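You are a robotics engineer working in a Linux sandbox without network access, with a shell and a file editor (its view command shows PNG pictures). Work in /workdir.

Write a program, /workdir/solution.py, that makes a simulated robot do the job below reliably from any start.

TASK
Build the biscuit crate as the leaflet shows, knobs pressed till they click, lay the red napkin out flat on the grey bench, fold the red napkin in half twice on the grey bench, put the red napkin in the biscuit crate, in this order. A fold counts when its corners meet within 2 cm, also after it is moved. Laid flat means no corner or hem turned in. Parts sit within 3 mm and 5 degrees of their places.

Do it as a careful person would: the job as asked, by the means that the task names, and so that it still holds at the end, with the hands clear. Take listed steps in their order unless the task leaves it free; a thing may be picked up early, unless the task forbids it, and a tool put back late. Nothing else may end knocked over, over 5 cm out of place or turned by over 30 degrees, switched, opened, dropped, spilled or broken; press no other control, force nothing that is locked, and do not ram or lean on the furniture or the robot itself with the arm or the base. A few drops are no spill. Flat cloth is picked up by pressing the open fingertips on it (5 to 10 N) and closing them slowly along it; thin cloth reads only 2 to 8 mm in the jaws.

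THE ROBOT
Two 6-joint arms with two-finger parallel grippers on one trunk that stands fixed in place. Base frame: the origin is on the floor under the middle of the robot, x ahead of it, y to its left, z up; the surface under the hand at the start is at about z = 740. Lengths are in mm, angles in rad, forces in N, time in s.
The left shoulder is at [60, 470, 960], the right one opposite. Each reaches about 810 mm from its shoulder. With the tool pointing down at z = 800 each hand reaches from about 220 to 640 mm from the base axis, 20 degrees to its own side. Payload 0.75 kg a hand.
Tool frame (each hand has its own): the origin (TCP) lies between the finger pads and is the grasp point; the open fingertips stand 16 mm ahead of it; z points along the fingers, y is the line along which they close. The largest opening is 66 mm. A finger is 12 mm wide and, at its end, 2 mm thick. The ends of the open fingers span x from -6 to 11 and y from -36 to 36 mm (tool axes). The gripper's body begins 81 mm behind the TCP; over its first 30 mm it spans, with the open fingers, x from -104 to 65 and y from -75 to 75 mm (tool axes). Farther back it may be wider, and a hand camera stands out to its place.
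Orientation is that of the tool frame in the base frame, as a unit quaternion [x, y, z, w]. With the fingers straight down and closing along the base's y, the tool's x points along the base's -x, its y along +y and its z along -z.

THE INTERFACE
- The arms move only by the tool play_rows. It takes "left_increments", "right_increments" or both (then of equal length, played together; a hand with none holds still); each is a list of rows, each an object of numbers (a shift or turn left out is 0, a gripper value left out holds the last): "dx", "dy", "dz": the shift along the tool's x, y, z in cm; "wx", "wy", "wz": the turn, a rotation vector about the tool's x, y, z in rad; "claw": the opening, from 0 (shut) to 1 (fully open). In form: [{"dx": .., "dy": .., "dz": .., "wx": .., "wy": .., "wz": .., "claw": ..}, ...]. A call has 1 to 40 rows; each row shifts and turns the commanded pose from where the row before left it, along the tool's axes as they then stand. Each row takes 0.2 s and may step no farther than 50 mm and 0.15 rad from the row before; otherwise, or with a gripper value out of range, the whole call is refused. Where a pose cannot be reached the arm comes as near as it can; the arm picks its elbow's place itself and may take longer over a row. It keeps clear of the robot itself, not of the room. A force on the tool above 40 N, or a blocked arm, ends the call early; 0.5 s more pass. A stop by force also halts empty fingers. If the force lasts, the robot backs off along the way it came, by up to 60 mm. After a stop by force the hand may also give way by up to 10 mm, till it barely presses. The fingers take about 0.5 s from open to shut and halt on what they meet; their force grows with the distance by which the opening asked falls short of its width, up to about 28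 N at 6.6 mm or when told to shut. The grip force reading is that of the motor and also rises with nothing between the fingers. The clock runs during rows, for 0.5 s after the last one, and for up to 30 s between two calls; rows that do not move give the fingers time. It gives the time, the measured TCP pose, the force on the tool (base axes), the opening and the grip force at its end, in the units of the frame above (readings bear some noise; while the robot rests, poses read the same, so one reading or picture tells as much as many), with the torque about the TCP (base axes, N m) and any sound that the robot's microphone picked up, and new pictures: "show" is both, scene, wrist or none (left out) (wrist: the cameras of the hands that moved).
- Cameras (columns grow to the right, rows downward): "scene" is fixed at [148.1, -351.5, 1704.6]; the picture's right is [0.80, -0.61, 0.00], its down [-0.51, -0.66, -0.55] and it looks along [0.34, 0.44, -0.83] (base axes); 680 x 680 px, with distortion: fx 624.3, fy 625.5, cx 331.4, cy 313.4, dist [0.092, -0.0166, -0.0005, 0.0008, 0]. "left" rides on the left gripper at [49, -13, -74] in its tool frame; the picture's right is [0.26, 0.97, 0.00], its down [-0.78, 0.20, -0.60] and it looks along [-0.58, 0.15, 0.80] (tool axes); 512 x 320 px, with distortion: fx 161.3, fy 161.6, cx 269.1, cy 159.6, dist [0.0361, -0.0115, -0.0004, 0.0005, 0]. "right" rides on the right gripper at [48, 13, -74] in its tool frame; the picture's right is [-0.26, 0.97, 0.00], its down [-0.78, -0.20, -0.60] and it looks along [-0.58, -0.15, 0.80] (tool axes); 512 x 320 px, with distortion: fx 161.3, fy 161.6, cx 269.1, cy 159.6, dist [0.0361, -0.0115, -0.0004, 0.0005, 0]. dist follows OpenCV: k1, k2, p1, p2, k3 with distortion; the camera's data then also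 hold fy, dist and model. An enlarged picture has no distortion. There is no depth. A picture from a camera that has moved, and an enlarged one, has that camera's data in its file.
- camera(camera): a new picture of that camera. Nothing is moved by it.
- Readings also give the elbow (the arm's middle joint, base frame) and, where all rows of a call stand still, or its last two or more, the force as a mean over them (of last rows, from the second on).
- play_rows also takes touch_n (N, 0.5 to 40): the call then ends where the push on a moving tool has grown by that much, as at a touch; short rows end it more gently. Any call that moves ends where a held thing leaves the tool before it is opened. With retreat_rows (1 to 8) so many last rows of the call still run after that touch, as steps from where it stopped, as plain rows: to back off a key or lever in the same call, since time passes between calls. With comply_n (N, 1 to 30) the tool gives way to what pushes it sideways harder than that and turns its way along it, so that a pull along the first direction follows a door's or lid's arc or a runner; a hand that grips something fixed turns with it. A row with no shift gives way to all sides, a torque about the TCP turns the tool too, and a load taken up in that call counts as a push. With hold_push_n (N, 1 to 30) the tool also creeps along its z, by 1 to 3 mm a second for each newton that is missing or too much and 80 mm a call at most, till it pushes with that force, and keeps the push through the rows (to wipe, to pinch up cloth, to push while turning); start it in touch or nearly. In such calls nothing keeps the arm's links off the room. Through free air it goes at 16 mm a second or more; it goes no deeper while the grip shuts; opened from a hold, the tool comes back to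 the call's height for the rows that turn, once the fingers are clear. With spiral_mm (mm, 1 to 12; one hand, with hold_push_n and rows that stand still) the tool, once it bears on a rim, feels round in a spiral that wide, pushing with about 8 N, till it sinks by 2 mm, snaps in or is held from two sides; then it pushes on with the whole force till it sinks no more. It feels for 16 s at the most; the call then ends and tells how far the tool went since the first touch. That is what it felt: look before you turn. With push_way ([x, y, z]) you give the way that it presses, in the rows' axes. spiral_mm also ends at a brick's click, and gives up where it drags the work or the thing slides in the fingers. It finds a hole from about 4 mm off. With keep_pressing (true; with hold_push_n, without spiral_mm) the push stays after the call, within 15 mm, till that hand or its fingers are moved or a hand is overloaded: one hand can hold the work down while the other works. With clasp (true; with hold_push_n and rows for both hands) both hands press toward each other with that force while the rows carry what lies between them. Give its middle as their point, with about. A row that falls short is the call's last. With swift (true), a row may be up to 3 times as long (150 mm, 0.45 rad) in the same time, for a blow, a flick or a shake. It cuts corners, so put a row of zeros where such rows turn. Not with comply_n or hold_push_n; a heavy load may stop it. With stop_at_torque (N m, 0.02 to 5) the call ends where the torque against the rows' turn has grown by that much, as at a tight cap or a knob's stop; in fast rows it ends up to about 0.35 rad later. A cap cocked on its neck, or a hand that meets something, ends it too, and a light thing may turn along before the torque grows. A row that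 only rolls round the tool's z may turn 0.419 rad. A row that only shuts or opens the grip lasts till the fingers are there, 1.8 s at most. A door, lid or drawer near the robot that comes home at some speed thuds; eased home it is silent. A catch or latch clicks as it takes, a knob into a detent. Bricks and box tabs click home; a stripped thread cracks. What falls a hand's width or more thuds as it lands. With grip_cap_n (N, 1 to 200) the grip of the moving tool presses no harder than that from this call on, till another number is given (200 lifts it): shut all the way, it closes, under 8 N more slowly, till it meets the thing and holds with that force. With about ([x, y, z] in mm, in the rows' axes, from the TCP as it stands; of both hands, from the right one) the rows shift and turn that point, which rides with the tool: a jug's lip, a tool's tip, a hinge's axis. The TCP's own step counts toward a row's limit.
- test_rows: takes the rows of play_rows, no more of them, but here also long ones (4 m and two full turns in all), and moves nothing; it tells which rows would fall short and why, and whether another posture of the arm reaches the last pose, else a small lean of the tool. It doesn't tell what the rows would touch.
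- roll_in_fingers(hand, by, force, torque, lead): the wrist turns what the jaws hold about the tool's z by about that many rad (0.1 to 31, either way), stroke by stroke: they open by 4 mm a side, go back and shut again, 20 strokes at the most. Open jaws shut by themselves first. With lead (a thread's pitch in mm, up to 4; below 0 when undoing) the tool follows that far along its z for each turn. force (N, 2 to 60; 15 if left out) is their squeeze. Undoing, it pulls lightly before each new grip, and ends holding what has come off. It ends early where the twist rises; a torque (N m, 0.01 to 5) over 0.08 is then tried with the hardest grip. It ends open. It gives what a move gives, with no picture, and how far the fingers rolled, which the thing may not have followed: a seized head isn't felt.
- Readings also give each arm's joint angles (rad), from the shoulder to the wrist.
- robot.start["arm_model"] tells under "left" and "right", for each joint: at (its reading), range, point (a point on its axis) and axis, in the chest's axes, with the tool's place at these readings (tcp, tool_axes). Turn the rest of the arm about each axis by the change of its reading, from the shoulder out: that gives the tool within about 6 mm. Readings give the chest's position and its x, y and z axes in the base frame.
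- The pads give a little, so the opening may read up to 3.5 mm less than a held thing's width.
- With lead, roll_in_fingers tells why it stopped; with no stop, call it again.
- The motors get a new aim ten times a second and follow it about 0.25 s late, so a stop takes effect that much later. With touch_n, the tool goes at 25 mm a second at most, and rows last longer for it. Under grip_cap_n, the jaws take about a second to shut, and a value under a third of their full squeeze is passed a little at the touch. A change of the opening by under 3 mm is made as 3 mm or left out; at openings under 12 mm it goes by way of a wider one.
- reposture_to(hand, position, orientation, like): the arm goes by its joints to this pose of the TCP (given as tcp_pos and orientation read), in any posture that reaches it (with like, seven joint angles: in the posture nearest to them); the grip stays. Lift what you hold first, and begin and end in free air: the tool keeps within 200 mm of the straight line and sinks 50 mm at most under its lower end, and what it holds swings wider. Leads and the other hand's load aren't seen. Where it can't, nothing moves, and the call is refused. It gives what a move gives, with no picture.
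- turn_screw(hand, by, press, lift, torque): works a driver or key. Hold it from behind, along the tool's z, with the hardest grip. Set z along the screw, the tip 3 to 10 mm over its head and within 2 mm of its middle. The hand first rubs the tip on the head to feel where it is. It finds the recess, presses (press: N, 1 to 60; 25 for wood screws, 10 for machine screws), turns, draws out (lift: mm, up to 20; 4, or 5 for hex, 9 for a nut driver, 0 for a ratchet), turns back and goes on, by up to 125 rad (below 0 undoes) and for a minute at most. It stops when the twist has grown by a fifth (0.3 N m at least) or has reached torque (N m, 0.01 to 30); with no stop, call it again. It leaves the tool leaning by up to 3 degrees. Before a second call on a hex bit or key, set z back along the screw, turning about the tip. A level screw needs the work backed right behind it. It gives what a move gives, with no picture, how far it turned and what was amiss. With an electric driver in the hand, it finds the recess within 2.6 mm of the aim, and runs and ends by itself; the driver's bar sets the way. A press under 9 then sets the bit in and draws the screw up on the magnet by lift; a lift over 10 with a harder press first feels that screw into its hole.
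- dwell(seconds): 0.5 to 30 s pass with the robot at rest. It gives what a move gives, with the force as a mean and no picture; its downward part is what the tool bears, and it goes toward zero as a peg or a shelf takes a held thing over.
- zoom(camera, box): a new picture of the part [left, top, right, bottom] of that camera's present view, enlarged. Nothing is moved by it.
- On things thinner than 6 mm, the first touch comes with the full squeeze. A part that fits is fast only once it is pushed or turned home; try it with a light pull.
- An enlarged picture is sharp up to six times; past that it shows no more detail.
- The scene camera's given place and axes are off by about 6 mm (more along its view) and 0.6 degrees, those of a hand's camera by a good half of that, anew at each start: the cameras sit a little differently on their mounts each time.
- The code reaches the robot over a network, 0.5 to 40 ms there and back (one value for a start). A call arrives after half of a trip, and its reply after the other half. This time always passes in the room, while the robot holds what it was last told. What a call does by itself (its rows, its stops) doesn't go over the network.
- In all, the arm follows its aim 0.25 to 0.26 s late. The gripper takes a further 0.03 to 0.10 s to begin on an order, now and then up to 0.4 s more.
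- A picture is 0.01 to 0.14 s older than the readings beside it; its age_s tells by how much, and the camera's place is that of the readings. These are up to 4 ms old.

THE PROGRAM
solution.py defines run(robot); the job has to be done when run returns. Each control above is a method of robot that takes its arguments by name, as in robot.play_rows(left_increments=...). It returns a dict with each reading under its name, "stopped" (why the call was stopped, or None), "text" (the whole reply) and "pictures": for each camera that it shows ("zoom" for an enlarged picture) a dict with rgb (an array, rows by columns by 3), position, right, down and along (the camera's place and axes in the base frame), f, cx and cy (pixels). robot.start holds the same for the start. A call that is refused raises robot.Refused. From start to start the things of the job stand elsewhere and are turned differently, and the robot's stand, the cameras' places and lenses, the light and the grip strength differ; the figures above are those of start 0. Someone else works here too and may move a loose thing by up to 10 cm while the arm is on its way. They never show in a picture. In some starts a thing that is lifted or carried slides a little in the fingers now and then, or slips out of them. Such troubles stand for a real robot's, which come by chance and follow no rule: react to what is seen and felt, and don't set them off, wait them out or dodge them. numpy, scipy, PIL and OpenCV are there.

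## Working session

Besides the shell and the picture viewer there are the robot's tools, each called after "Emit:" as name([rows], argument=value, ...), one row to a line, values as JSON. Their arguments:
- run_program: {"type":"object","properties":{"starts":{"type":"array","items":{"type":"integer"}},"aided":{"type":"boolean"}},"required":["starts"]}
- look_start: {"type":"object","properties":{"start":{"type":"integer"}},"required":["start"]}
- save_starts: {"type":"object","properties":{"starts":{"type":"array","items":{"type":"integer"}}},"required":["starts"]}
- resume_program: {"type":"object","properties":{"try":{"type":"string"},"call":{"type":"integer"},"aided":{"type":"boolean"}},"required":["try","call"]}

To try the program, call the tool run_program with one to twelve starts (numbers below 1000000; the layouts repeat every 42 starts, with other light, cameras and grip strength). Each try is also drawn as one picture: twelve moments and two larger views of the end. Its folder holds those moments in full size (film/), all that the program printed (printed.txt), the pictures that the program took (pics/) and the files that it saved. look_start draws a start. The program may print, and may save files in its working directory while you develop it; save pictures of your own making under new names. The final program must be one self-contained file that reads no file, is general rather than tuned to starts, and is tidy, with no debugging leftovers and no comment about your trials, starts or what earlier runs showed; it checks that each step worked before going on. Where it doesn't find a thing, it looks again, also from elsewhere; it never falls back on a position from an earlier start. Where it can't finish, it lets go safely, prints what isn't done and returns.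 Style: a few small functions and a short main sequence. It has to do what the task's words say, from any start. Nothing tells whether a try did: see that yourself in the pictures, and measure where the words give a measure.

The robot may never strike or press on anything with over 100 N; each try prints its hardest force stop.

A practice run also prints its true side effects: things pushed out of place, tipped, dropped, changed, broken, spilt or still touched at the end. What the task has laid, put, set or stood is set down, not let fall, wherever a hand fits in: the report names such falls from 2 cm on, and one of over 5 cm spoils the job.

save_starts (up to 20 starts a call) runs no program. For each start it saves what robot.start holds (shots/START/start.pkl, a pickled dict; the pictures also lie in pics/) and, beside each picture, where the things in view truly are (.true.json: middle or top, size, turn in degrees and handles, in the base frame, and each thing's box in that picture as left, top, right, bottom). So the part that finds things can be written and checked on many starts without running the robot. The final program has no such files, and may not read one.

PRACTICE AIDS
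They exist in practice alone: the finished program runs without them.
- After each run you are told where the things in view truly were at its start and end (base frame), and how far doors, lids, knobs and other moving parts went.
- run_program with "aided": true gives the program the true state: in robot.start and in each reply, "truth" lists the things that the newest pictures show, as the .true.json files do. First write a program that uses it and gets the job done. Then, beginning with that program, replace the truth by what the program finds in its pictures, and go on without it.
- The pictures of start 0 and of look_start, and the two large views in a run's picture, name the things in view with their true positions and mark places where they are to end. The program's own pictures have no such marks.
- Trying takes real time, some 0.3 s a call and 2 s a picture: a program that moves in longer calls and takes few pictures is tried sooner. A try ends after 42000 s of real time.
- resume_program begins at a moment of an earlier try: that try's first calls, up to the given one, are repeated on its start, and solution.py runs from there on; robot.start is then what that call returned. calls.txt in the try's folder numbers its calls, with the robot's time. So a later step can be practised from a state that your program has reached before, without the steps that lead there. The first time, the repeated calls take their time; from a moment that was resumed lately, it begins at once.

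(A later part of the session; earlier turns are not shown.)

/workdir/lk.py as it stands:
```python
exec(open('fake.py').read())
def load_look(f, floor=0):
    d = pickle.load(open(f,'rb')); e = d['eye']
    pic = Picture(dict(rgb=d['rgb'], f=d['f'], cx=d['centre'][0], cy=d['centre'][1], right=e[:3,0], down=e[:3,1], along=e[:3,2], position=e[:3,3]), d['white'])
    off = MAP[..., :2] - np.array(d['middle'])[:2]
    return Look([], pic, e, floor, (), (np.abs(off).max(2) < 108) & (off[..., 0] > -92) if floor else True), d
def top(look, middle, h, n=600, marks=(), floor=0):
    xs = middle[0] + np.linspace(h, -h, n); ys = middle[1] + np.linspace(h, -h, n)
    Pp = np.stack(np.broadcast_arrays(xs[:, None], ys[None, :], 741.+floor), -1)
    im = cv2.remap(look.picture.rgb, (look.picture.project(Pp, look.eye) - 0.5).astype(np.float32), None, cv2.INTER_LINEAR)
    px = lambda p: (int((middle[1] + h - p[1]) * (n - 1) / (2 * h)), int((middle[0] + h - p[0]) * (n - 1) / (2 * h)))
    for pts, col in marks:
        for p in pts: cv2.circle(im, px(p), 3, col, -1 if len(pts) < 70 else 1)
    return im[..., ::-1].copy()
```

```bash
cd /workdir && cp solution.py tmp/final_keep.py && cat lib/p_main.py && grep -n "PATIENCE" lib/*.py && for d in $(ls -dt runs/* | head -150); do n=$(wc -l < $d/calls.txt 2>/dev/null); if [ "${n:-0}" -gt 700 ]; then echo "$d $n $(tail -1 $d/calls.txt | cut -c1-60)"; fi; done | head -50; printf 'def run(robot):\n    pass\n' > solution.py
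```

```text
# ---------------------------------------------------------------- the job

def free_hands(cell):
    """Sets down whatever the hands hold, and takes them clear."""
    room_over = relief(cell.things)
    for arm in cell.arms:
        for elsewhere in (False, True):
            with contextlib.suppress(Failed, cell.robot.Refused):
                if 1 < arm.width < 27 and arm.squeeze > 0.25:
                    if elsewhere:
                        arm.swing(frame([400, 330 * side_of(arm), CARRY + 25], pointing_down()))
                    spare = room_over(apply(arm.goal, hand_points(arm.width))) - 26
                    glide({arm: [at_height(arm, stance_of(arm)[2] - BENCH - max(spare, 0))]}, 10)
                break
        with contextlib.suppress(Failed, cell.robot.Refused):
            any(arm.play([arm.goal] * 3, max(arm.width, 36), grip_cap_n=200) for _ in range(2))
            back_off([arm], 170)
    for arm in cell.arms:
        with contextlib.suppress(Failed, cell.robot.Refused):
            park(arm)


def persist(cell, step, tries, undo=None):
    """Does a step. After a failure it frees the hands, undoes what is in the way, and begins the step anew."""
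    for attempt in range(tries):
        try:
            if attempt and undo:
                undo(cell)
            return step(cell)
        except (Failed, cell.robot.Refused) as reason:
            log('RETRY', step.__name__, reason)
            if attempt == tries - 1 or not cell.has_time():
                raise
            free_hands(cell)


def build_crate(cell):
    parts = survey(cell)
    for arm in cell.arms:
        calibrate(cell, arm)
        park(arm)
    persist(cell, put_aside, 3)
    move_crate(cell, cell.left, CRATE_AT, 9)
    if len(cell.right.sightings) < 4:    # the base stood too far from that arm
        watch_from(cell, 100)
        find_crate(cell)
        park(cell.left)
        calibrate(cell, cell.right)
    build_walls(cell, parts)
    checkpoint(cell, 'walls')
    persist(cell, fit_knobs, 3)


def make_room(cell):
    """Moves the crate from between the hands to the right."""
    put_aside(cell)
    if cell.base.T[1, 3] > CRATE_AT[1, 3]:
        keep_in_reach(cell)
    move_crate(cell, cell.right, CRATE_ASIDE, 13)


def stow_napkin(cell):
    fold_once(cell)
    checkpoint(cell, 'once')
    fold_again(cell)
    press_fold(cell)
    checkpoint(cell, 'twice')
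    put_in(cell)
    tidy_in_crate(cell)


def run(robot):
    robot = Spy(robot) #D
    cell = Cell(robot)
    try:
        build_crate(cell)
        checkpoint(cell, 'built')
        persist(cell, make_room, 3)
        checkpoint(cell, 'room')
        persist(cell, stow_napkin, 60, start_over)
        log('DONE')
    except (Failed, robot.Refused) as reason:
        print(f"Not done: {reason}.")
        log('FAILED', reason)
    free_hands(cell)
lib/h_cell.py:8:PATIENCE = 7500.0                        # seconds after which nothing is begun anew
lib/h_cell.py:29:        return max(arm.clock for arm in self.arms) < PATIENCE + overtime
runs/170_start124 1235 1235 1773.1 s camera
runs/169_start124 1194 1194 1699.7 s camera
runs/168_start111 1615 1615 2634.4 s reposture_to
runs/168_start124 1794 1794 2789.3 s reposture_to
runs/168_start125 1651 1651 2542.2 s reposture_to
runs/168_start118 1589 1589 2444.8 s reposture_to
runs/168_start109 1592 1592 2462.7 s reposture_to
runs/168_start107 1427 1427 2173.8 s reposture_to
runs/168_start119 1356 1356 2072.5 s reposture_to
runs/168_start105 1364 1364 2086.1 s reposture_to
runs/168_start117 1599 1599 2011.2 s play_rows
runs/168_start112 1627 1627 2277.4 s reposture_to
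runs/168_start122 1338 1338 1968.3 s reposture_to
runs/167_start104 770 770 901.6 s reposture_to
runs/166_start96 1928 1928 2938.3 s reposture_to
runs/166_start97 1640 1640 2718.3 s reposture_to
runs/166_start100 1682 1682 2684.7 s reposture_to
runs/166_start85 1764 1764 2714.1 s reposture_to
runs/166_start103 1611 1611 2669.1 s reposture_to
runs/166_start104 1799 1799 2705.7 s reposture_to
runs/166_start91 1774 1774 2677.3 s reposture_to
runs/166_start84 1679 1679 2618.6 s reposture_to
runs/166_start93 1693 1693 2793.9 s reposture_to
runs/166_start101 1755 1755 2712.3 s reposture_to
runs/166_start86 1657 1657 2534.9 s play_rows
runs/166_start87 1645 1645 2515.6 s play_rows
runs/165_start48 1687 1687 2702.9 s reposture_to
runs/165_start45 1506 1506 2551.7 s reposture_to
runs/165_start60 1552 1552 2475.1 s reposture_to
runs/165_start52 1550 1550 2621.9 s reposture_to
runs/165_start66 1589 1589 2514.0 s reposture_to
runs/165_start53 1486 1486 2345.3 s reposture_to
runs/165_start64 1569 1569 2445.2 s play_rows
runs/165_start72 1583 1583 2424.4 s reposture_to
runs/165_start46 1465 1465 2340.5 s reposture_to
runs/165_start79 1537 1537 2316.1 s reposture_to
runs/165_start57 1473 1473 2128.9 s reposture_to
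runs/165_start50 1284 1284 1892.6 s reposture_to
runs/164_start78 992 992 1328.3 s zoom
runs/163_start78 992 992 1328.1 s zoom
runs/162_start78 992 992 1322.0 s zoom
runs/161_start78 988 988 1325.0 s zoom
runs/160_start78 988 988 1323.6 s zoom
runs/159_start78 989 989 1305.4 s camera
runs/158_start61 1362 1362 2150.9 s reposture_to
runs/158_start71 1406 1406 2140.4 s reposture_to
runs/158_start53 1476 1476 2160.1 s reposture_to
runs/158_start47 1372 1372 2052.5 s reposture_to
runs/158_start56 1396 1396 2064.1 s reposture_to
runs/158_start74 1334 1334 2068.0 s reposture_to
```

Emit:
run_program(starts=[0], aided=true)

```text
start 0: the program ran to its end; ended at 0 s after 0 calls; force stops 0; side effects: none; picture: runs/172_start0/film.png
truly, at the start (base frame, mm): crate base middle [485.0, 131.0, 779.0], turned -85.0 degrees; green fir side middle [483.0, 437.0, 773.0], turned 2.0 degrees; red star side middle [484.0, 402.0, 773.0], turned 2.0 degrees; cream arched side middle [485.0, 367.0, 784.0], turned 2.0 degrees; green fir side middle [486.0, 333.0, 773.0], turned 2.0 degrees; handle rail middle [481.0, 518.0, 781.0], turned 2.0 degrees; handle rail middle [482.0, 475.0, 781.0], turned 2.0 degrees; red corner knob middle [265.0, 328.0, 751.0], turned 56.0 degrees; red corner knob middle [301.0, 440.0, 759.0], turned 31.0 degrees; red corner knob middle [288.0, 263.0, 751.0], turned -155.0 degrees; red corner knob middle [348.0, 335.0, 759.0], turned -107.0 degrees; red napkin middle [483.0, -229.0, 757.0], its own corners [[441.0, -255.0, 740.0], [388.0, -229.0, 757.0], [434.0, -199.0, 771.0], [572.0, -304.0, 741.0]], 25% lying open; grey bench top [645.0, 30.0, 740.0], turned 90.0 degrees; biscuit crate top [485.0, 131.0, 749.0], turned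 -85.0 degrees; crate parts board middle [459.0, 422.0, 750.0], turned -88.0 degrees
truly, at the end (base frame, mm): crate base middle [485.0, 131.0, 779.0], turned -85.0 degrees; green fir side middle [483.0, 437.0, 773.0], turned 2.0 degrees; red star side middle [484.0, 402.0, 773.0], turned 2.0 degrees; cream arched side middle [485.0, 367.0, 784.0], turned 2.0 degrees; green fir side middle [486.0, 333.0, 773.0], turned 2.0 degrees; handle rail middle [481.0, 518.0, 781.0], turned 2.0 degrees; handle rail middle [482.0, 475.0, 781.0], turned 2.0 degrees; red corner knob middle [265.0, 328.0, 751.0], turned 56.0 degrees; red corner knob middle [301.0, 440.0, 759.0], turned 31.0 degrees; red corner knob middle [288.0, 263.0, 751.0], turned -155.0 degrees; red corner knob middle [348.0, 335.0, 759.0], turned -107.0 degrees; red napkin middle [483.0, -229.0, 757.0], its own corners [[441.0, -255.0, 740.0], [388.0, -229.0, 757.0], [434.0, -199.0, 771.0], [572.0, -304.0, 741.0]], 25% lying open; grey bench top [645.0, 30.0, 740.0], turned 90.0 degrees; biscuit crate top [485.0, 131.0, 749.0], turned -85.0 degrees; crate parts board middle [459.0, 422.0, 750.0], turned -88.0 degrees
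```

```bash
cd /workdir && cp tmp/final_keep.py solution.py && wc -l solution.py
```

```text
2575 solution.py
```

```bash
cd /workdir && grep -n "bearings\|cost\b\|as reason\|spread" solution.py; cat strip.py; sed -n 1,60p mock.py
```

```text
244:        spread = np.r_[np.ones(3) * shift + 1e-3, np.radians(np.ones(3) * tilt) + 1e-6]
246:        self.stiffness, self.doubt = axes / spread ** 2 @ axes.T, axes * spread ** 2 @ axes.T
715:        except self.robot.Refused as reason:
937:    cost, q = column(arm, T, top)
948:    """The ways to hold a side or a rail in its middle, leaning along it, each with a cost."""
954:    """Of ways (cost, tool pose at the start, at the end, ...), the one that is easiest for the arm."""
958:    cost, best = min(((effort(way), way) for way in ways), key=lambda pair: pair[0])
959:    if not np.isfinite(cost):
1007:    return [(cost, place @ hold) for part, place in tops.values() for cost, hold in wall_holds(part)]
1020:        hold = cheapest(arm, [(cost, base.T @ hold, goal @ hold, hold) for cost, hold in crate_holds(cell)])[3]
1137:    hold, place = cheapest(arm, [(cost, part.T @ hold, cell.base.T @ p @ hold, hold, p) for cost, hold in wall_holds(part) for p in places])[3:]
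1265:    arm, views, bearings = cell.left, [], []
1288:    """For each way to hold a knob, the easiest tool pose at which the hand has it at T: its cost, the pose, and the posture above it."""
1295:            cost = (slant / 35) ** 2 + 6 * pose[2, 1] ** 2 + np.exp(1 - 0.5 * room) * 0.5 + 0.4 * (way[2] > 11)
1297:            if cost < least and cost + (way_up := column(arm, pose, CARRY))[0] < least:
1298:                best[tuple(way)] = cost + way_up[0], pose, way_up[1]
1303:    """The easiest move of a knob to any of the seats: cost, tool pose to take it, tool pose on it, and its pose at the end."""
1306:        plans += [(cost + ends[way][0] + 0.3 * np.abs(q - ends[way][2]).max() + cell.chance.uniform(0, 0.4),
1307:                   pose, knob_hold(*way), ends[way][1] @ inv(knob_hold(*way))) for way, (cost, pose, q) in takes.items() if way in ends]
1391:    """The ways to set the tips of the nearly shut fingers on top of a knob: cost, arm and tool pose."""
1403:    cost, arm, pose = min(press_ways(cell, knob), key=lambda way: way[0] + cell.chance.uniform(0, 0.2))
1463:        cost, pose, hold, seat = plan_knob(cell, takes, [knob_at(spot + 7 * (tilt < 45) * Z, tilt, toward) for toward in (90, 180, 270)])
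1464:        if cost < 8.5:
1466:    if cost < np.inf and take_knob(cell, knob, pose):
1473:    cost, pose, hold, seat = plan_knob(cell, takes, [cell.base.T @ peg for peg in pegs])
1474:    if cost > 8.5:
1475:        if (knob.T - cell.base.T)[1, 3] < PITCH + (50 if cost < np.inf else 110):
1654:    def spread(checks):
1660:    sheets = [sample(look.dye, spread(np.where(flips, 7 - checks, checks))) for flips in itertools.product((0, 1), repeat=2)]
1826:    its cost, the stance, and which finger is ahead."""
1830:        cost = 4 * lean ** 2 + column(arm, posed(stance), HOVER)[0]
1832:        if cost < ways[-1][0] and clear and cell.room_over(apply(posed(stance), hand[hand[:, 2] < -5])) > 8:
1833:            ways.append((cost, stance, inner))
1916:        cost, stance, arm.inner = footing(cell, arm, spot, inward, opening, inners, leans[arm] if leans else LEANS)
2021:    """Of offers (cost, arm, place on the napkin's edge), takes the one that is easiest. Gives the arm, or None."""
2022:    offers = sorted(((cost + cell.chance.uniform(0, 0.7) + 5 * sum(np.linalg.norm(hem[0] - spot) < 25 for spot in cell.missed), arm, hem)
2023:                     for cost, arm, hem in offers), key=lambda offer: offer[0])
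2024:    rated = [(cost + hardship(cell, arm, hem), arm, hem) for cost, arm, hem in offers[:24]]
2025:    cost, arm, hem = min(rated, key=lambda offer: offer[0], default=(np.inf, None, None))
2026:    if cost < 9:
2153:    Gives a cost, whether it is next to the corner, and the place."""
2159:    return min(((cost + hardship(cell, arm, hold, [inner]), at_corner, hold) for cost, at_corner, hold in ways), key=lambda way: way[0])
2171:    cost, by_corners, holds, inners = min(offers, key=lambda offer: offer[0], default=(np.inf, False, None, None))
2172:    if cost > 16:
2529:        except (Failed, cell.robot.Refused) as reason:
2573:    except (Failed, robot.Refused) as reason:
"""Builds the final file from lib/, leaving out the development lines."""
import ast, glob, re, sys
src = ''.join(open(f).read() for f in sorted(glob.glob('/workdir/lib/[a-z]_*.py')))
DEV = {'log', 'draw', 'draw_look', 'rep', 'nap', 'gaps', 'peek', 'snap', 'checkpoint', 'zoomed'}
drop = set()
for node in ast.walk(ast.parse(src)):
    if isinstance(node, ast.Expr) and isinstance(node.value, ast.Call) and getattr(node.value.func, 'id', '') in DEV:
        drop |= set(range(node.lineno, node.end_lineno + 1))
out = ''.join(l for i, l in enumerate(src.splitlines(True), 1) if i not in drop and not l.rstrip().endswith('#D'))
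ast.parse(out)
open(sys.argv[1], 'w').write(out)
print(len(out.splitlines()), 'lines; left over:', re.findall(r'\b(?:%s|P|CLOCK|ORACLE|Spy|deg)[(\[.]' % '|'.join(DEV), out))
exec(open('lk.py').read())
P={}; ORACLE=[None]; CLOCK=[0,0]
for _n in ('draw','draw_look','rep','nap','gaps','peek','snap','checkpoint'): globals()[_n]=lambda *a,**k:None
deg=lambda g: np.r_[g[:3], np.degrees(g[3:])]
class Mock:
    class Refused(Exception): pass
    def __init__(s, n=3):
        s.start=pickle.load(open(f'shots/{n}/start.pkl','rb')); s.t=0.0; s.w={'left':66.,'right':66.}
    def bind(s, cell): s.cell=cell; s.T={a.side:a.aim.copy() for a in cell.arms}
    def reply(s):
        r=dict(stopped=None,text='',clock=s.t)
        for a in s.cell.arms:
            T=s.T[a.side]; q=angles(shifted(T,-a.shoulder),a.q)+lags(a.q).mean(0); T=a.told(q)
            r.update({a.side+'_tcp_pos':T[:3,3],a.side+'_orientation':Rotation.from_matrix(T[:3,:3]).as_quat(),a.side+'_joint angles':np.insert(q*a.signs,2,0),a.side+'_width':s.w[a.side],a.side+'_grasp_force':1.5,a.side+'_wrist_force':[0,0,0]})
        return r
    def play_rows(s,**k):
        for side in s.T:
            for row in k.get(side+'_increments',[]):
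                s.T[side]=s.T[side]@frame(10*np.array([row['dx'],row['dy'],row['dz']]),rotation([row['wx'],row['wy'],row['wz']]))
                assert 0<=row.get('claw',0)<=1
                s.w[side]=row.get('claw',s.w[side]/66)*66 or 5
        if between_hands(*s.T.values())<3: print("HANDS CLOSE", between_hands(*s.T.values()))
        s.t+=0.5+0.2*max(len(v) for a,v in k.items() if 'incr' in a); return s.reply()
    def reposture_to(s,hand,position,orientation,like): s.T[hand]=frame(position,Rotation.from_quat(orientation).as_matrix()); s.t+=2; return s.reply()
    def dwell(s,seconds): s.t+=seconds; return s.reply()
def fresh(n=3):
    r=Mock(n); c=Cell(r); r.bind(c); c.base=Guess(CRATE_ASIDE,BASE); c.things=[c.base]
    for sh,x,y in ((CREAM,1,0),(RED,-1,0),(GREEN,0,1),(GREEN,0,-1),(RAIL,0,1),(RAIL,0,-1)):
        t=Guess(np.eye(4),sh); c.things.append(t); c.built[t]=frame([x*PITCH,y*PITCH,POST_TOP if sh is RAIL else FLOOR],turn(Z,90*x))
    for x in (-PITCH,PITCH):
        for y in (-PITCH,PITCH): t=Guess(np.eye(4),KNOB); c.things.append(t); c.built[t]=frame([x,y,POST_TOP+8])
    c.place_crate(CRATE_ASIDE); c.room_over=relief(c.things); park(*c.arms); return c
```

```bash
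cd /workdir && cat lib/o_fold.py
```

```text
# ---------------------------------------------------------------- folding the napkin

STRIP_AT = frame(MIDDLE + [5, -8, 0], turn(Z, 90))     # x points from the hems to the crease
TIP_AT = np.array([455, -115, BENCH + 1])          # where the right hand can stand upright on the folded napkin's loose corner


def in_rows(places):
    """Those middles of red squares that stand in rows and columns with the others."""
    if len(places) < 8:
        return places[:0]
    numbers, steps = grid_of(places)
    bends = places - numbers @ steps
    return places[np.linalg.norm(bends - np.median(bends, axis=0), axis=1) < 9]


def neat(look, layers, slack=1.0):
    """Whether the napkin lies as one rectangle of the size that so many layers make, with the squares of its top layer in their rows."""
    log('NEAT', layers, 'regular', len(in_rows(look.squares(0.42))), 'whole', len(in_rows(look.squares(0.7))))
    if len(in_rows(look.squares(0.42))) < {2: 30, 4: 9}[layers]:
        return False
    corners = look.box()
    excess = np.sort(np.linalg.norm(corners - np.roll(corners, 1, axis=0), axis=1)) - SIDE / np.array([2, 2, layers / 2, layers / 2])
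    log('   excess', excess)
    return np.all(excess / slack > -6 * layers) and np.all(excess / slack < [14, 16, 20, 26])


def corners_meet(look, leeway):
    """Whether the twice folded napkin shows its top layer's corner at the far right,
    with no other layer standing out beyond that by more than a leeway (to the right, and ahead)."""
    places, local, fits = in_rows(look.squares(0.7)), patch(np.eye(4), 62), []
    if len(places) < 9:
        return False
    turned = wrap(heading(grid_of(places)[1][0]), 90)
    last, inside = np.r_[places[np.argmax(places @ level(turned - 45)[:2])], BENCH], -local[..., :2].min(-1)
    for twist, cut in itertools.product(range(-12, 13, 3), itertools.product((0, 1), repeat=2)):    # a hem is pale, or cuts through red squares
        dye = sample(look.dye, apply(frame(last, turn(Z, turned - 90 + twist)), local))
        beyond = local[..., :2] - (CHECK + STRIPE) / 2 - np.multiply(cut, SIDE % CHECK - STRIPE)
        pattern = cv2.GaussianBlur(weave(*np.moveaxis(np.where(cut, SIDE + beyond, -beyond), -1, 0)), (0, 0), 1)
        differs = np.sqrt(np.mean((dye - pattern)[(beyond.max(-1) < 0) & (inside < 20)] ** 2)) - 0.01 * sum(cut)
        fits.append((differs, np.percentile(beyond[(dye > 0.25) & (inside < 5)], 99.5, axis=0)))
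    differs, reach = min(fits, key=lambda fit: fit[0])
    log('   CORNER differs', float(differs), 'reach', reach)
    return differs < 0.2 and np.all(reach < leeway)


def laid_corners(cell, layers, look=None):
    """The corners of the napkin, which has to lie neatly folded."""
    cam = 'right' if look and look.eye[2, 3] < 1500 else 'scene' #D
    look = look or find_napkin(cell, (450, 0), 290)
    gaps(cell.robot, 'laid%d' % layers, layers, cam)
    if not neat(look, layers):
        raise Failed("the napkin is not neatly folded")
    return look.box()


def pinch_middle(cell, corners):
    """Pinches up a ridge across the middle of the flat napkin, with a hand at each end of it. False if the hands get no hold."""
    ends, stances = np.array([corners[2:].mean(0), corners[:2].mean(0)]), {}
    across = unit(ends[0] - ends[1])
    for arm, end in zip(cell.arms, ends):
        side = side_of(arm)
        _, stances[arm], arm.inner = footing(cell, arm, end - 20 * side * across, heading(across) - 90, 44, [side], -side * np.arange(0.1, 0.65, 0.1))
        if stances[arm] is None:
            raise Failed("the napkin is out of reach")
        swing_over(arm, posed(stances[arm]), HOVER)
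    nip(stances, 44, 2)
    gaps(cell.robot, 'pinched')
    return got_hold(*stances)


def lay_double(cell):
    """Lifts the ridge till both halves hang side by side in front of the bench, and draws them on to it over the edge."""
    starts = {arm: stance_of(arm) for arm in cell.arms}
    span = np.linalg.norm(np.subtract(*starts.values())[:2])
    lean = lambda arm, k: tipped(side_of(arm) * Y, 0.1) + tipped(X, 0.5 * k)
    route = lambda *stops: {arm: [holding(arm, [x, side_of(arm) * span / 2, BENCH + up], 0, lean(arm, k)) for x, up, k in stops] for arm in starts}
    glide({arm: [moved(start, 140 * Z)] for arm, start in starts.items()}, 12, 0)
    glide(route((330, 200, 0), (210, 200, 0)), 16, 4)
    gaps(cell.robot, 'hung')
    glide(route((210, 110, 0), (255, 70, 0), (330, 40, 0.4), (420, 24, 1), (440, 17, 1)), 11, 2)
    gaps(cell.robot, 'down')
    peek(cell.arms, 'down')
    glide({arm: [moved(stance_of(arm), [8, 0, 3])] for arm in cell.arms}, 3, 2, 24, grip_cap_n=200)
    glide({arm: [eased(arm, moved(stance_of(arm), [22, 0, up])) for up in (18, 90)] for arm in cell.arms}, 10)
    gaps(cell.robot, 'out')


def fold_once(cell):
    if not any(pinch_middle(cell, lay_flat(cell)) for _ in range(4)):
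        raise Failed("the napkin is not folded")
    lay_double(cell)


def strip_pose(corners):
    sides = corners - np.roll(corners, 1, axis=0)
    return frame(corners.mean(0), turn(Z, wrap(heading(max(sides, key=np.linalg.norm)) + 45, 180) + 45))


def turn_strip(cell, start):
    """Turns the once folded napkin on the bench till one of its ends is toward the robot and its crease is on the left."""
    poses = [nudged(start, np.repeat([min(2 * k, 1), k], 3) * gap(start, STRIP_AT)) @ np.diag([1, 1 + 0.02 * k, 1, 1]) for k in np.linspace(0, 1, 11)]
    slide({arm: [eased(arm, np.r_[apply(T, spot)[:2], BENCH + 3, tipped(side_of(arm) * Y, 0.28), yaw + heading(T[:, 0])]) for T in poses]
           for arm, spot, yaw in ((cell.left, (30, 120, 0), -45), (cell.right, (0, -110, 0), -90))})


def turn_over(cell, corners):
    """Takes the near end of the once folded napkin with both hands, and lays it on the far end. False if the hands get no hold."""
    inward, across = heading(corners[1:3].mean(0) - corners.mean(0)), unit(corners[3] - corners[0])
    ends = {cell.left: corners[[3, 2]] - 18 * across, cell.right: corners[:2] + 50 * across}
    if not scoop(cell, {arm: (end[0], inward) for arm, end in ends.items()}, 48, 2, {arm: -side_of(arm) for arm in ends},
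                 {arm: -side_of(arm) * np.arange(0.3, 0.65, 0.1) for arm in ends}) or not got_hold(*ends):
        return False
    gaps(cell.robot, 'scooped')
    route = lambda *stops: {arm: [holding(arm, far + along * level(inward) + up * Z, inward, tipped(side_of(arm) * Y, 0.3)) for along, up in stops]
                            for arm, (_, far) in ends.items()}
    glide(route((-280, 45), (-235, 85), (-172, 105), (-116, 75), (-92, 52)), 10, 2)
    gaps(cell.robot, 'apex')
    for arm, end in ends.items():    # the napkin has crept while it was taken up
        edge = look_with(cell, arm, end[1], 60).edge(end[1], inward + 180)
        log('   far edge', end[1], edge)
        end[1] = end[1] - 10 * level(inward) if edge is None else edge
    glide(route((-60, 35), (-41, 20)), 10, 2)
    gaps(cell.robot, 'down')
    peek(ends, 'down')
    roll_out(cell.arms, inward, 34, 44)
    gaps(cell.robot, 'out')
    return True


def fold_again(cell):
    for _ in range(7):
        corners = laid_corners(cell, 2)
        log('strip', deg(gap(STRIP_AT, strip_pose(corners))))
        if np.any(np.abs(gap(STRIP_AT, strip_pose(corners))[[0, 1, 5]]) > [10, 20, 0.09]):
            turn_strip(cell, strip_pose(corners))
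        elif turn_over(cell, corners):
            return
    raise Failed("the napkin is not folded twice")


def loose_corner(corners):
    """The place where the twice folded napkin's four corners meet, and the heading from there into the cloth."""
    tip = max(corners, key=lambda corner: corner @ level(-70))
    return tip, heading(corners.mean(0) - tip)


def draw_near(arm, corners, by):
    """Slides the folded napkin over the bench by its leading corner."""
    lead = max(corners, key=lambda corner: corner @ by)
    spot = lead + 42 * unit(corners.mean(0) - lead) + 3 * Z
    slide({arm: [holding(arm, spot + k * by, heading(lead - arm.shoulder) + 90 * arm.inner) for k in np.linspace(0, 1, 5)]}, 4)


def pat(arm, tip, inward, clear=115):
    """Presses the folded napkin's loose corner flat, step by step out to its tip."""
    at = lambda back, up=0: holding(arm, tip + back * level(inward) + (2 + up) * Z, inward)
    swing_over(arm, posed(at(30)), BENCH + clear)
    glide({arm: [at(30, 40)]}, 14, 0, 0)
    come_near({arm: at(42)}, 0)
    for back in (28, 15):
        touch({arm: at(back)})
        bear([arm], 15)
        lift_off([arm], 5)
    back_off([arm], clear)
    gaps(arm.robot, 'patted', cam='right')


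def press_fold(cell):
    """Draws the folded napkin to where the right hand can stand upright on it, and presses its corners together."""
    look = find_napkin(cell, MIDDLE, 290)
    corners = laid_corners(cell, 4, look)
    if not corners_meet(look, (19, 19)):
        raise Failed("the napkin's corners do not meet")
    for _ in range(3):
        if np.linalg.norm(TIP_AT - loose_corner(corners)[0]) > 50:
            draw_near(cell.right, corners, TIP_AT - loose_corner(corners)[0])
            corners = laid_corners(cell, 4)
    pat(cell.right, *loose_corner(corners))


# ---------------------------------------------------------------- putting the napkin in

CRATE_ASIDE = frame([378, -402, BENCH], turn(Z, -3))
CRATE_AHEAD = frame([640, -366, BENCH])
LANE = 368.0                             # how far ahead the folded napkin is slid to the bench's end
OVERHANG = 44.0                          # how far its corner stands out there


def find_bench_end(cell):
    """Notes where the grey bench gives way to the wooden floor on the right."""
    cell.bench_end, ys = -np.inf, MAP[:, 0, 1]
    for y in (-510, -470, -560):
        look = look_over(cell, cell.right, (LANE, y), 170)
        seen = look.free & (np.abs(MAP[..., 0] - LANE) < 70)
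        warmth = np.ma.array(look.warmth, mask=~seen).mean(1).filled(np.nan)
        drop = np.nan_to_num(np.convolve(warmth, np.repeat([-1, 0, 1], [6, 1, 6]) / 6, "same")) * (ys < -460)
        log('BENCH END', ys[drop.argmax()], float(drop.max()))
        if drop.max() > 0.15:
            cell.bench_end = ys[drop.argmax()]
            return
    raise Failed("the bench's end is not to be seen")


def hang_over(cell):
    """Slides the folded napkin, loose corner first, till that stands out over the bench's end. Gives that corner."""
    arm, corners = cell.right, laid_corners(cell, 4)
    for _ in range(7):
        tip, inward = loose_corner(corners)
        log('TRACE hang over', tip, inward)
        if tip[1] < cell.bench_end - OVERHANG + 7 and abs(tip[0] - LANE) < 25 and abs(inward - 90) < 15:
            return tip
        goal = [LANE, max(tip[1] - 260, cell.bench_end - OVERHANG), tip[2]]
        ways = zip(np.linspace(tip, goal, 7), np.interp(range(7), [0, 3], [inward, 90]))
        slide({arm: [holding(arm, point + (OVERHANG + 16) * level(way) + 3 * Z, way) for point, way in ways]}, 6)
        corners = laid_corners(cell, 4, look_over(cell, arm, goal + 100 * Y))
    raise Failed("the folded napkin does not come to the bench's end")


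def take_by_faces(cell, tip):
    """Shuts the right hand on the overhanging corner from above and below, and lifts the napkin by it. False if it gets no hold."""
    arm, inward, brink = cell.right, 80, np.array([tip[0], cell.bench_end, BENCH])
    at = lambda along, up, lean=1.3: np.r_[brink + along * level(inward) + up * Z, tipped(-level(inward), lean), inward - 90]
    under = lambda along, up, width=OPENING: at(along + 0.134 * width, up + 0.482 * width)    # with the lower fingertip there
    swing_over(arm, posed(at(-68, 0)), BENCH + 90)
    glide({arm: [at(-68, -5)]}, 14, 0, OPENING)
    arm.settle()
    glide({arm: [at(-50, -5), at(-34, -8), at(2, -8)]}, 6, 1)
    peek([arm], 'round', 60)
    sweep = (-4, -30), (-5, -17), (-13, -12), (-20, -6), (-21, 2), (-8, 2)    # the lowest layer droops, and would be tucked under
    glide({arm: [under(*stop) for stop in sweep]}, 2.5, 1)
    widths = np.arange(60, 11, -8)
    play({arm: [posed(under(-5.5 - width / 24, width / 12 - 3, width)) for width in widths]}, widths, grip_cap_n=200)
    gaps(cell.robot, 'loose', cam='right')
    glide({arm: [at(0, 7, 1), at(6, 11, 0.55), at(15, 17, 0.1), at(24, 22, -0.35)]}, 5, 1)    # bent up while loose, the layers hang evenly
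    gaps(cell.robot, 'curled', cam='right')
    peek([arm], 'curled')
    set_jaws([arm], 0.5)
    log('TRACE shut', arm.width, arm.squeeze)
    peek([arm], 'shut')
    gaps(cell.robot, 'shut', cam='right')
    if arm.width < 1.2:
        glide({arm: [at(-68, 0), at(-68, 90)]}, 10, 0, OPENING)
        return False
    glide({arm: [at(45, 85, 0.1), eased(arm, at(110, 190, 0.1))]})
    back_off([arm], 345)
    return True


def put_in(cell):
    """Lays the folded napkin down from one corner of the crate toward the opposite one."""
    arm = cell.right
    inward = lambda: heading(cell.base.T[:, 0]) + 135
    route = lambda *stops: {arm: [holding(arm, cell.base.T[:3, 3] + along * level(inward()) + (FLOOR + up) * Z, inward()) for along, up in stops]}
    move_crate(cell, arm, CRATE_AHEAD, 13)
    find_bench_end(cell)
    checkpoint(cell, 'ahead')
    if not any(take_by_faces(cell, hang_over(cell)) for _ in range(3)):
        raise Failed("the folded napkin is not taken up")
    gaps(cell.robot, 'hang')
    watch_from(cell, 100)
    find_crate(cell)
    glide(route((70, 337), (85, 232)), 14, 3)
    checkpoint(cell, 'over')
    glide(route((85, 198), (58, 146), (20, 96), (-18, 50), (-44, 24), (-56, 14)), 8, 2)
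    gaps(cell.robot, 'laid', cam='right')
    peek([arm], 'laid', 70)
    roll_out([arm], inward() + 180, 12, 30, 180)
    park(cell.left)


def look_in_crate(cell):
    back_off([cell.right], 180)
    return look_over(cell, cell.right, cell.base.T[:3, 3], 140, FLOOR + 3)


def tidy_in_crate(cell):
    """Presses down the corners by which the napkin was held, and checks that it is still neatly folded."""
    arm, look = cell.right, look_in_crate(cell)
    gaps(cell.robot, 'in', 4, 'right')
    if look.area > 0.15 * SIDE ** 2:
        neat(look, 4) #D
        tip = apply(cell.base.T, np.clip(apply(inv(cell.base.T), look.box()[1]), -84, 84)) + FLOOR * Z
        pat(arm, tip, heading(cell.base.T[:, 0]) + 135, 180)
        look = look_in_crate(cell)
        gaps(cell.robot, 'stroked', 4, 'right')
    corners_meet(look, 0) #D
    if not (neat(look, 4, 0.68) and corners_meet(look, (10.5, 11))):
        raise Failed("the napkin is not seen to lie neatly folded in the crate")


def start_over(cell):
    """Fetches the napkin back, out of the crate or from the bench's end, and moves the crate aside again."""
    for _ in range(8 * (cell.base.T[0, 3] > CRATE_ASIDE[0, 3] + 40)):
        look, floor = look_in_crate(cell), FLOOR + 2
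        if look.area < 0.03 * SIDE ** 2:
            look, floor = find_napkin(cell, (430, -250)), 0
            if look.points[:, 1].min() > -235:
                break
        cell.room_over = relief(cell.things)
        arm = pluck_up(cell, look, floor)
        if arm:
            back_off([arm], 200)
            trail(arm, (330, 150), (500, -100))
            let_go(arm)
    move_crate(cell, cell.right, CRATE_ASIDE, 13)
```

```bash
cd /workdir && cat lib/n_flat.py && sed -n '/^def glide/,/^def bear/p' lib/m_hold.py && sed -n '/^def measure_knob/,/^def /p' lib/k_knobs.py && sed -n 705,725p solution.py && sed -n 930,946p solution.py && sed -n 1398,1412p solution.py
```

```text
# ---------------------------------------------------------------- laying the napkin flat

MIDDLE = np.array([450, 0, BENCH + 1])   # where the napkin is laid out and folded
SPAN = SIDE - 2 * DEPTH + 2              # how far apart the hands are when they hold the two ends of a hem


def by_corner(T):
    """The places on a corner's two hems where it can be taken, each with the heading into the cloth."""
    return [(apply(T, (DEPTH - 1) * hem), heading(T[:3, :3] @ inward)) for hem, inward in ((X, Y), (Y, X))]


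def hardship(cell, arm, hem, inners=(1, -1)):
    return footing(cell, arm, hem[0] + (DEPTH / 2 - 7) * level(hem[1]), hem[1], DEPTH + 16, inners)[0]


def take_best(cell, offers, depth=DEPTH):
    """Of offers (cost, arm, place on the napkin's edge), takes the one that is easiest. Gives the arm, or None."""
    offers = sorted(((cost + cell.chance.uniform(0, 0.7) + 5 * sum(np.linalg.norm(hem[0] - spot) < 25 for spot in cell.missed), arm, hem)
                     for cost, arm, hem in offers), key=lambda offer: offer[0])
    rated = [(cost + hardship(cell, arm, hem), arm, hem) for cost, arm, hem in offers[:24]]
    cost, arm, hem = min(rated, key=lambda offer: offer[0], default=(np.inf, None, None))
    log('take best', cost, arm and arm.side, hem)
    if cost < 9:
        taken = scoop(cell, {arm: hem}, depth) and got_hold(arm)
        cell.missed = [] if taken else cell.missed[-3:] + [hem[0]]
        return arm if taken else None


def corner_offers(corners, arms):
    return [(50 * max(differs - 0.13, 0), arm, hem) for differs, T in corners for hem in by_corner(T) for arm in arms]


def rim_offers(look, arms, away_from):
    """Places on the napkin's outline: the cheapest are those on a hem, far from a given point."""
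    rim = look.rim()
    far = np.array([np.linalg.norm(point - away_from) for point, _, _ in rim])
    return [(4.5 - 2 * hemlike + (far.max() - d) / 30, arm, (point, inward)) for (point, inward, hemlike), d in zip(rim, far) for arm in arms]


def side_offers(look, tail, arm):
    """Places on the outline of the trailed napkin, about a third of a hem's length from its end."""
    for point, inward, hemlike in look.rim():
        far = np.linalg.norm(point - tail)
        if 80 < far < 150:
            yield abs(far - 112) / 25 + 4 * (1 - hemlike), arm, (point, inward)


def trail(arm, start, end, twist=0.0):
    """Lifts the napkin till it hangs free from one hand, and lowers it on a slope from one place to another,
    so that its lowest corner lies open behind."""
    start, end, now = np.r_[start, BENCH], np.r_[end, BENCH], stance_of(arm)
    x, y, facing = min(now[0], 590), now[1], now[5] + 90 * arm.inner
    stops = [x, max(y, -400), BENCH + 200], [x, max(y, -380), BENCH + 445], [x, max(y, min(start[1], -190)), BENCH + 445]
    stances = [holding(arm, stop, facing) for stop in stops]
    arm.inner, inward = -side_of(arm), heading(start - end) + twist
    glide({arm: stances + [holding(arm, start + 445 * Z, inward)]}, 22, 5)
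    nap(arm.robot, 'hung')
    glide({arm: [holding(arm, start + k * (end - start) + up * Z, inward) for k, up in ((0.25, 385), (0.6, 270), (1, 120))]})


def put_aside(cell):
    """Sees to it that the napkin is out of the crate's way, at the far right of the bench."""
    for _ in range(8):
        look = find_napkin(cell, (480, -270))
        nap(cell.robot, 'aside')
        log('in lane', np.sum(look.points[:, 0] < 535) * DOT ** 2, look.area)
        if np.sum(look.points[:, 0] < 535) * DOT ** 2 < 300:
            return
        arm = take_best(cell, corner_offers(look.corners(), [cell.right]) + rim_offers(look, [cell.right], look.points.mean(0)))
        if arm:
            trail(arm, (632, -215), (640, -410))
            let_go(arm)
    raise Failed("the napkin is in the crate's way")


def abreast(cell):
    """How each hand's inner finger has to point for the hands to stand side by side without twisting what they hold."""
    turned = wrap(90 - heading(stance_of(cell.left) - stance_of(cell.right)))
    return {arm: np.clip(stance_of(arm)[5] + turned + 44 * side_of(arm), -146, 146) - 44 * side_of(arm) + 90 * arm.inner for arm in cell.arms}


def hands_apart(cell):
    return np.linalg.norm((stance_of(cell.left) - stance_of(cell.right))[:3])


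def draw_out(cell, span, unsure=None):
    """Hangs the napkin from both hands in front of the bench, and draws it on to the bench over the edge, which wipes it open.
    A hand that may have either hem of its corner is turned toward the other hand."""
    inwards = {arm: -75 * side_of(arm) if arm is unsure else inward for arm, inward in abreast(cell).items()}
    route = lambda *stops: {arm: [holding(arm, [x, side_of(arm) * span / 2, BENCH + up], inward) for x, up in stops] for arm, inward in inwards.items()}
    log('lay out', span, [round(wrap(v)) for v in inwards.values()])
    back_off(cell.arms, 130)
    if not glide(route((400, 345)), 24, 3) and not got_hold(*cell.arms):
        raise Failed("the napkin has slipped from the fingers")
    glide(route((210, 345)), 24, 2)
    nap(cell.robot, 'hang2')
    glide(route((210, 150), (260, 80)), 18)
    glide(route((400, 45), (540, 34), (602, 24)))


def lay_out(cell, span=SPAN, unsure=None):
    draw_out(cell, span, unsure)
    roll_out(cell.arms, 0, 24, 32)


def by_the_tail(cell, other):
    """With the hem beside the opposite corner in the other hand, the napkin hangs with a neighbouring corner lowest.
    Drawn out, it shows that corner, and the other hand takes it. False if no corner lies open there."""
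    log('span')
    draw_out(cell, min(hands_apart(cell) + 8, 300))
    nap(cell.robot, 'tri')
    let_go(other)
    for _ in range(2):
        look = look_over(cell, other, (400, 0))
        apex = look.points[np.argmin(look.points[:, 0])]
        near = [(differs, T) for differs, T in look.corners() if T[0, 3] < min(apex[0] + 45, 450)]
        log('apex', apex, [(round(d, 2), T[:2, 3].round()) for d, T in near])
        if take_best(cell, corner_offers(near, [other]) + (rim_offers(look, [other], apex + 400 * X) if apex[0] < 410 else [])):
            return True
    return False


def next_corner(cell, holder):
    """With one corner in a hand, trails the napkin over the bench and gets a neighbouring corner into the other hand.
    Where the first hand turns out to hold no corner, the other takes over by the trailing end. Gives the hand that was first, or None."""
    for _ in range(7):
        other, side = cell.other(holder), side_of(holder)
        park(other)
        trail(holder, (320, -150 * side), (575, 205 * side), cell.chance.uniform(-40, 40))
        nap(cell.robot, 'kite')
        look, head = look_over(cell, other, (420, -20 * side), 210), stance_of(holder)[:3] * [1, 1, 0] + BENCH * Z
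        if look.area < 0.1 * SIDE ** 2 or np.linalg.norm(look.points - head, axis=1).min() > 130:
            break
        tail = look.points[np.argmax((look.points - head) @ [-0.6, -0.8 * side, 0])]
        length, corners = np.linalg.norm(tail - head), [(c, np.linalg.norm(c[1][:3, 3] - head)) for c in look.corners()]
        flanks = [c for c, far in corners if c[0] < 0.165 and 170 < far < min(length - 70, 275)]
        log('KITE', length, tail, [(round(c[0], 2), round(far)) for c, far in corners], 'flanks', len(flanks), 'hems', 1)
        if length <= 335:
            offers = corner_offers([c for c, far in corners if far > 170], [other]) + rim_offers(look, [other], head + 100 * Z)
            if not any(take_best(cell, offers) for _ in range(2)):
                break
            let_go(holder)
            holder = other
        elif take_best(cell, corner_offers(flanks, [other])) or take_best(cell, side_offers(look, tail, other)) and by_the_tail(cell, other):
            return holder
    let_go(holder)


def pluck_up(cell, look, floor=0.0, toward=None):
    """Pinches the napkin well inside its outline: anywhere, or as far as can be toward a heading. Gives the arm, or None."""
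    inside = MAP[cv2.erode(np.uint8(look.mask), disc(22)) > 0]
    spots = inside if len(inside) else look.points
    spot = cell.chance.choice(spots) if toward is None else spots[np.argmax(spots @ level(toward))]
    arm = cell.left if spot[1] > 0 else cell.right
    return arm if pluck(cell, arm, spot, floor) and got_hold(arm) else None


def hem_hold(cell, arm, inner, look, corners, end, toward, inward):
    """Where a hand takes a hem by one end: next to a corner that lies open, or else well away from it.
    Gives a cost, whether it is next to the corner, and the place."""
    outline = look.outline()
    ways = [(4.0, False, (outline[np.argmin(np.linalg.norm(outline - end - 80 * unit(toward - end), axis=1))], inward))]
    for differs, T in corners:
        if np.linalg.norm(T[:3, 3] - end) < 50 and abs(wrap(heading(T[:, 0]) - inward, 90)) < 25:
            ways += [(25 * max(differs - 0.12, 0) + abs(wrap(hold[1] - inward)) / 90, True, hold) for hold in by_corner(T)]
    return min(((cost + hardship(cell, arm, hold, [inner]), at_corner, hold) for cost, at_corner, hold in ways), key=lambda way: way[0])


def lay_anew(cell, look):
    """Takes a napkin that lies fairly open by its near or its far hem, and lays it out again."""
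    box, corners, offers = look.box(), look.corners(), []
    for ends, inners in itertools.product((box[[3, 0]], box[[2, 1]]), ((-1, 1), (1, 1), (-1, -1))):
        inward = heading(box.mean(0) - ends.mean(0))
        costs, at_corners, holds = zip(*(hem_hold(cell, arm, inner, look, corners, *pair, inward)
                                         for arm, inner, pair in zip(cell.arms, inners, (ends, ends[::-1]))))
        if np.linalg.norm(holds[0][0] - holds[1][0]) > (218 if sum(inners) else 166):
            offers.append((sum(costs) + cell.chance.uniform(0, 2), all(at_corners), holds, inners))
    cost, by_corners, holds, inners = min(offers, key=lambda offer: offer[0], default=(np.inf, False, None, None))
    log('take hem', cost, by_corners, holds, inners, [round(o[0], 1) for o in offers], [(round(d, 2), T[:2, 3].round()) for d, T in corners])
    if cost > 16:
        open_up(cell, look)
    elif scoop(cell, dict(zip(cell.arms, holds)), inners=dict(zip(cell.arms, inners))) and got_hold(*cell.arms):
        lay_out(cell, SPAN if by_corners else hands_apart(cell) + 6)


def open_up(cell, look):
    """Gets two neighbouring corners of a crumpled or folded napkin into the hands, and lays it out."""
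    folded_twice = look.area < 0.33 * SIDE ** 2 and len(in_rows(look.squares(0.7))) > 10
    log('open up', folded_twice)
    holder = folded_twice and pluck_up(cell, look, toward=-45)
    holder = holder or take_best(cell, corner_offers(look.corners(), cell.arms) + rim_offers(look, cell.arms, look.points.mean(0)))
    holder = holder or pluck_up(cell, look)
    holder = holder and next_corner(cell, holder)
    if holder:
        lay_out(cell, unsure=holder)


def in_place(corners):
    """Whether the napkin lies about square to the robot, where both hands can take it by the middle."""
    return np.all(np.abs(corners.mean(0) - MIDDLE)[:2] < 40) and abs(heading(corners[1] - corners[0])) < 14


def smooth(cell, corners):
    """Strokes the corners of the open napkin down, two at a time."""
    for pair in (corners[[3, 0]], corners[[2, 1]]):
        stances = {}
        for arm, corner in zip(cell.arms, pair):
            _, stance, arm.inner = footing(cell, arm, corner, heading(corners.mean(0) - corner), 0)
            stances.update({} if stance is None else {arm: stance})
        if stances:
            stroke(stances)


def best_look(cell, near):
    """A look at the napkin. Where it lies open but some squares are not to be seen, the left hand's camera looks too."""
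    looks = [find_napkin(cell, near)]
    if 40 < len(looks[0].squares()) < 64:
        looks.append(look_over(cell, cell.left, looks[0].points.mean(0), 260))
        park(cell.left)
    return max(looks, key=lambda look: len(look.squares()))


def lay_flat(cell):
    """Works on the napkin, however it lies, till it is flat. Gives its corners."""
    near = (520, -150)
    while cell.has_time(400):
        look, near = best_look(cell, near), MIDDLE
        nap(cell.robot, 'round')
        if len(look.squares()) > 61 and in_place(look.box()):
            lies_flat(look) #D
            smooth(cell, look.box())
            look = best_look(cell, MIDDLE)
            nap(cell.robot, 'smooth')
            if lies_flat(look) and in_place(look.box()):
                checkpoint(cell, 'flat')
                return look.box()
        cell.layings = (cell.layings + 1) % 6 if look.area > 0.62 * SIDE ** 2 else 0
        (lay_anew if cell.layings else open_up)(cell, look)
    raise Failed("the napkin is not laid flat")
def glide(routes, step=14.0, rest=1, width=None, **options):
    """Takes one or both hands through their stances, in step with each other. False if cloth shifted in the fingers on the way."""
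    paths, steady = {arm: [stance_of(arm)] for arm in routes}, True
    for stops in zip(*routes.values()):
        changes = [np.abs(stop - path[-1]) for stop, path in zip(stops, paths.values())]
        count = 1 + int(max(max(np.linalg.norm(d[:3]) / step, np.hypot(*d[3:5]) / 0.08, d[5] / 6) for d in changes))
        for stop, path in zip(stops, paths.values()):
            path += list(np.linspace(path[-1], stop, count + 1)[1:])
    paths = {arm: [posed(s) for s in path[1:] + path[-1:] * rest] for arm, path in paths.items()}
    while not play(paths, width, **options):
        arm, steady = unblocked(paths), False
        done = np.argmin([np.linalg.norm(gap(arm.pose, T)[:3]) for T in paths[arm]])
        paths = {arm: path[done:] for arm, path in paths.items()}
    return steady


def bear(arms, force):
def measure_knob(cell, place):
    """The knob at a place, seen from two sides; None if there is none."""
    arm, views, bearings = cell.left, [], []
    for turned, elevation in ((55, 62), (-55, 62), (0, 60), (110, 66), (-110, 66), (0, 85), (85, 50), (145, 55), (180, 70)):
        bearing = heading(arm.shoulder - place) + turned
        T = aimed(arm, place, 230, bearing, elevation, -0.4 * turned)
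        if len(views) < 2 and arm.posture(T) is not None:
            arm.swing(T)
            arm.grip(OPENING, 1)
            views += cell.views([place + block([-26, 26], [-26, 26], [0])], [arm], scene=False)
    if not views:
        return None
    knobs = []
    for T in match_knob(views, place):
        knobs.append(Guess(T, KNOB, 3, (10, 10, 0)))
        cell.fit([(picture, Guess(eye.T, None, 1, 0.15)) for picture, eye in views], knobs[-1:], CLOSE)
    knob = max(knobs, key=lambda k: k.share)
    draw('knob', views, [knob], cell.things)
    log('knob', place, [round(k.share, 2) for k in knobs], apply(knob.T, 14 * Z), 'tilt', np.degrees(np.arccos(knob.T[2, 2])), heading(knob.T[:, 2]))
    return knob if knob.share > 0.35 else None


def knob_hold(lean, flip, depth, spin=0):
        count = int(np.ceil(np.abs(q - self.q) @ [20, 20, 15, 6, 9, 4]))
        return not count or self.play([self.forward(between, self.errors) for between in np.linspace(self.q, q, count + 1)[1:]])

    def by_joints(self, q):
        before, self.trim = (self.q, self.at, self.way), np.zeros(6)
        T, aim = self.forward(q, self.errors), self.aim_for(q)
        try:
            self.took(self.robot.reposture_to(
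                hand=self.side, position=aim[:3, 3].tolist(), orientation=Rotation.from_matrix(aim[:3, :3]).as_quat().tolist(),
                like=np.insert(q * self.signs, 2, 0).tolist()), [T], [aim])
        except self.robot.Refused as reason:
            self.q, self.at, self.way = before
            return False
        return True


def play(paths, width=None, lead=True, **options):
    """Plays a path for one arm, or equally long ones for both. True if it ran to its end."""
    return send(paths, {arm: arm.aims(path, lead) for arm, path in paths.items()}, width, **options)


    """The strain of going straight down to T from the height top, and the posture up there."""
    start = arm.posture(T)
    postures = None if start is None else arm.postures(line(T, shifted(T, (top - T[2, 3]) * Z), step=45), start)
    return (np.inf, None) if postures is None else (max(map(strain, [start] + postures)), postures[-1])


def swing_over(arm, T, top):
    cost, q = column(arm, T, top)
    if q is None:
        raise Failed(f"the {arm.side} arm cannot reach {T[:3, 3].round()}")
    arm.swing(shifted(T, (top - T[2, 3]) * Z), q)


def grip_height(part):
    return 32.0 if part.shape is RAIL else part.shape.corners[:, 2].max() - 14


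                yield (lean / 10) ** 2 + column(arm, pose, CARRY)[0] + 1.5 * (arm is cell.right), arm, pose


def press_knob(cell, knob):
    """Presses a knob that sits on its peg, harder and harder. Gives whether it was seen there, and whether it clicked."""
    cost, arm, pose = min(press_ways(cell, knob), key=lambda way: way[0] + cell.chance.uniform(0, 0.2))
    clicks = arm.clicks
    if arm is cell.right:
        park(cell.left)
    else:
        watch_peg(cell, knob.T)
    swing_over(arm, pose, CARRY)
    arm.move(shifted(pose, 25 * Z), width=40, step=12, rest=1)
    arm.settle()
    seen = Guess(knob.T, KNOB, (3, 3, 0.5), 0)
```

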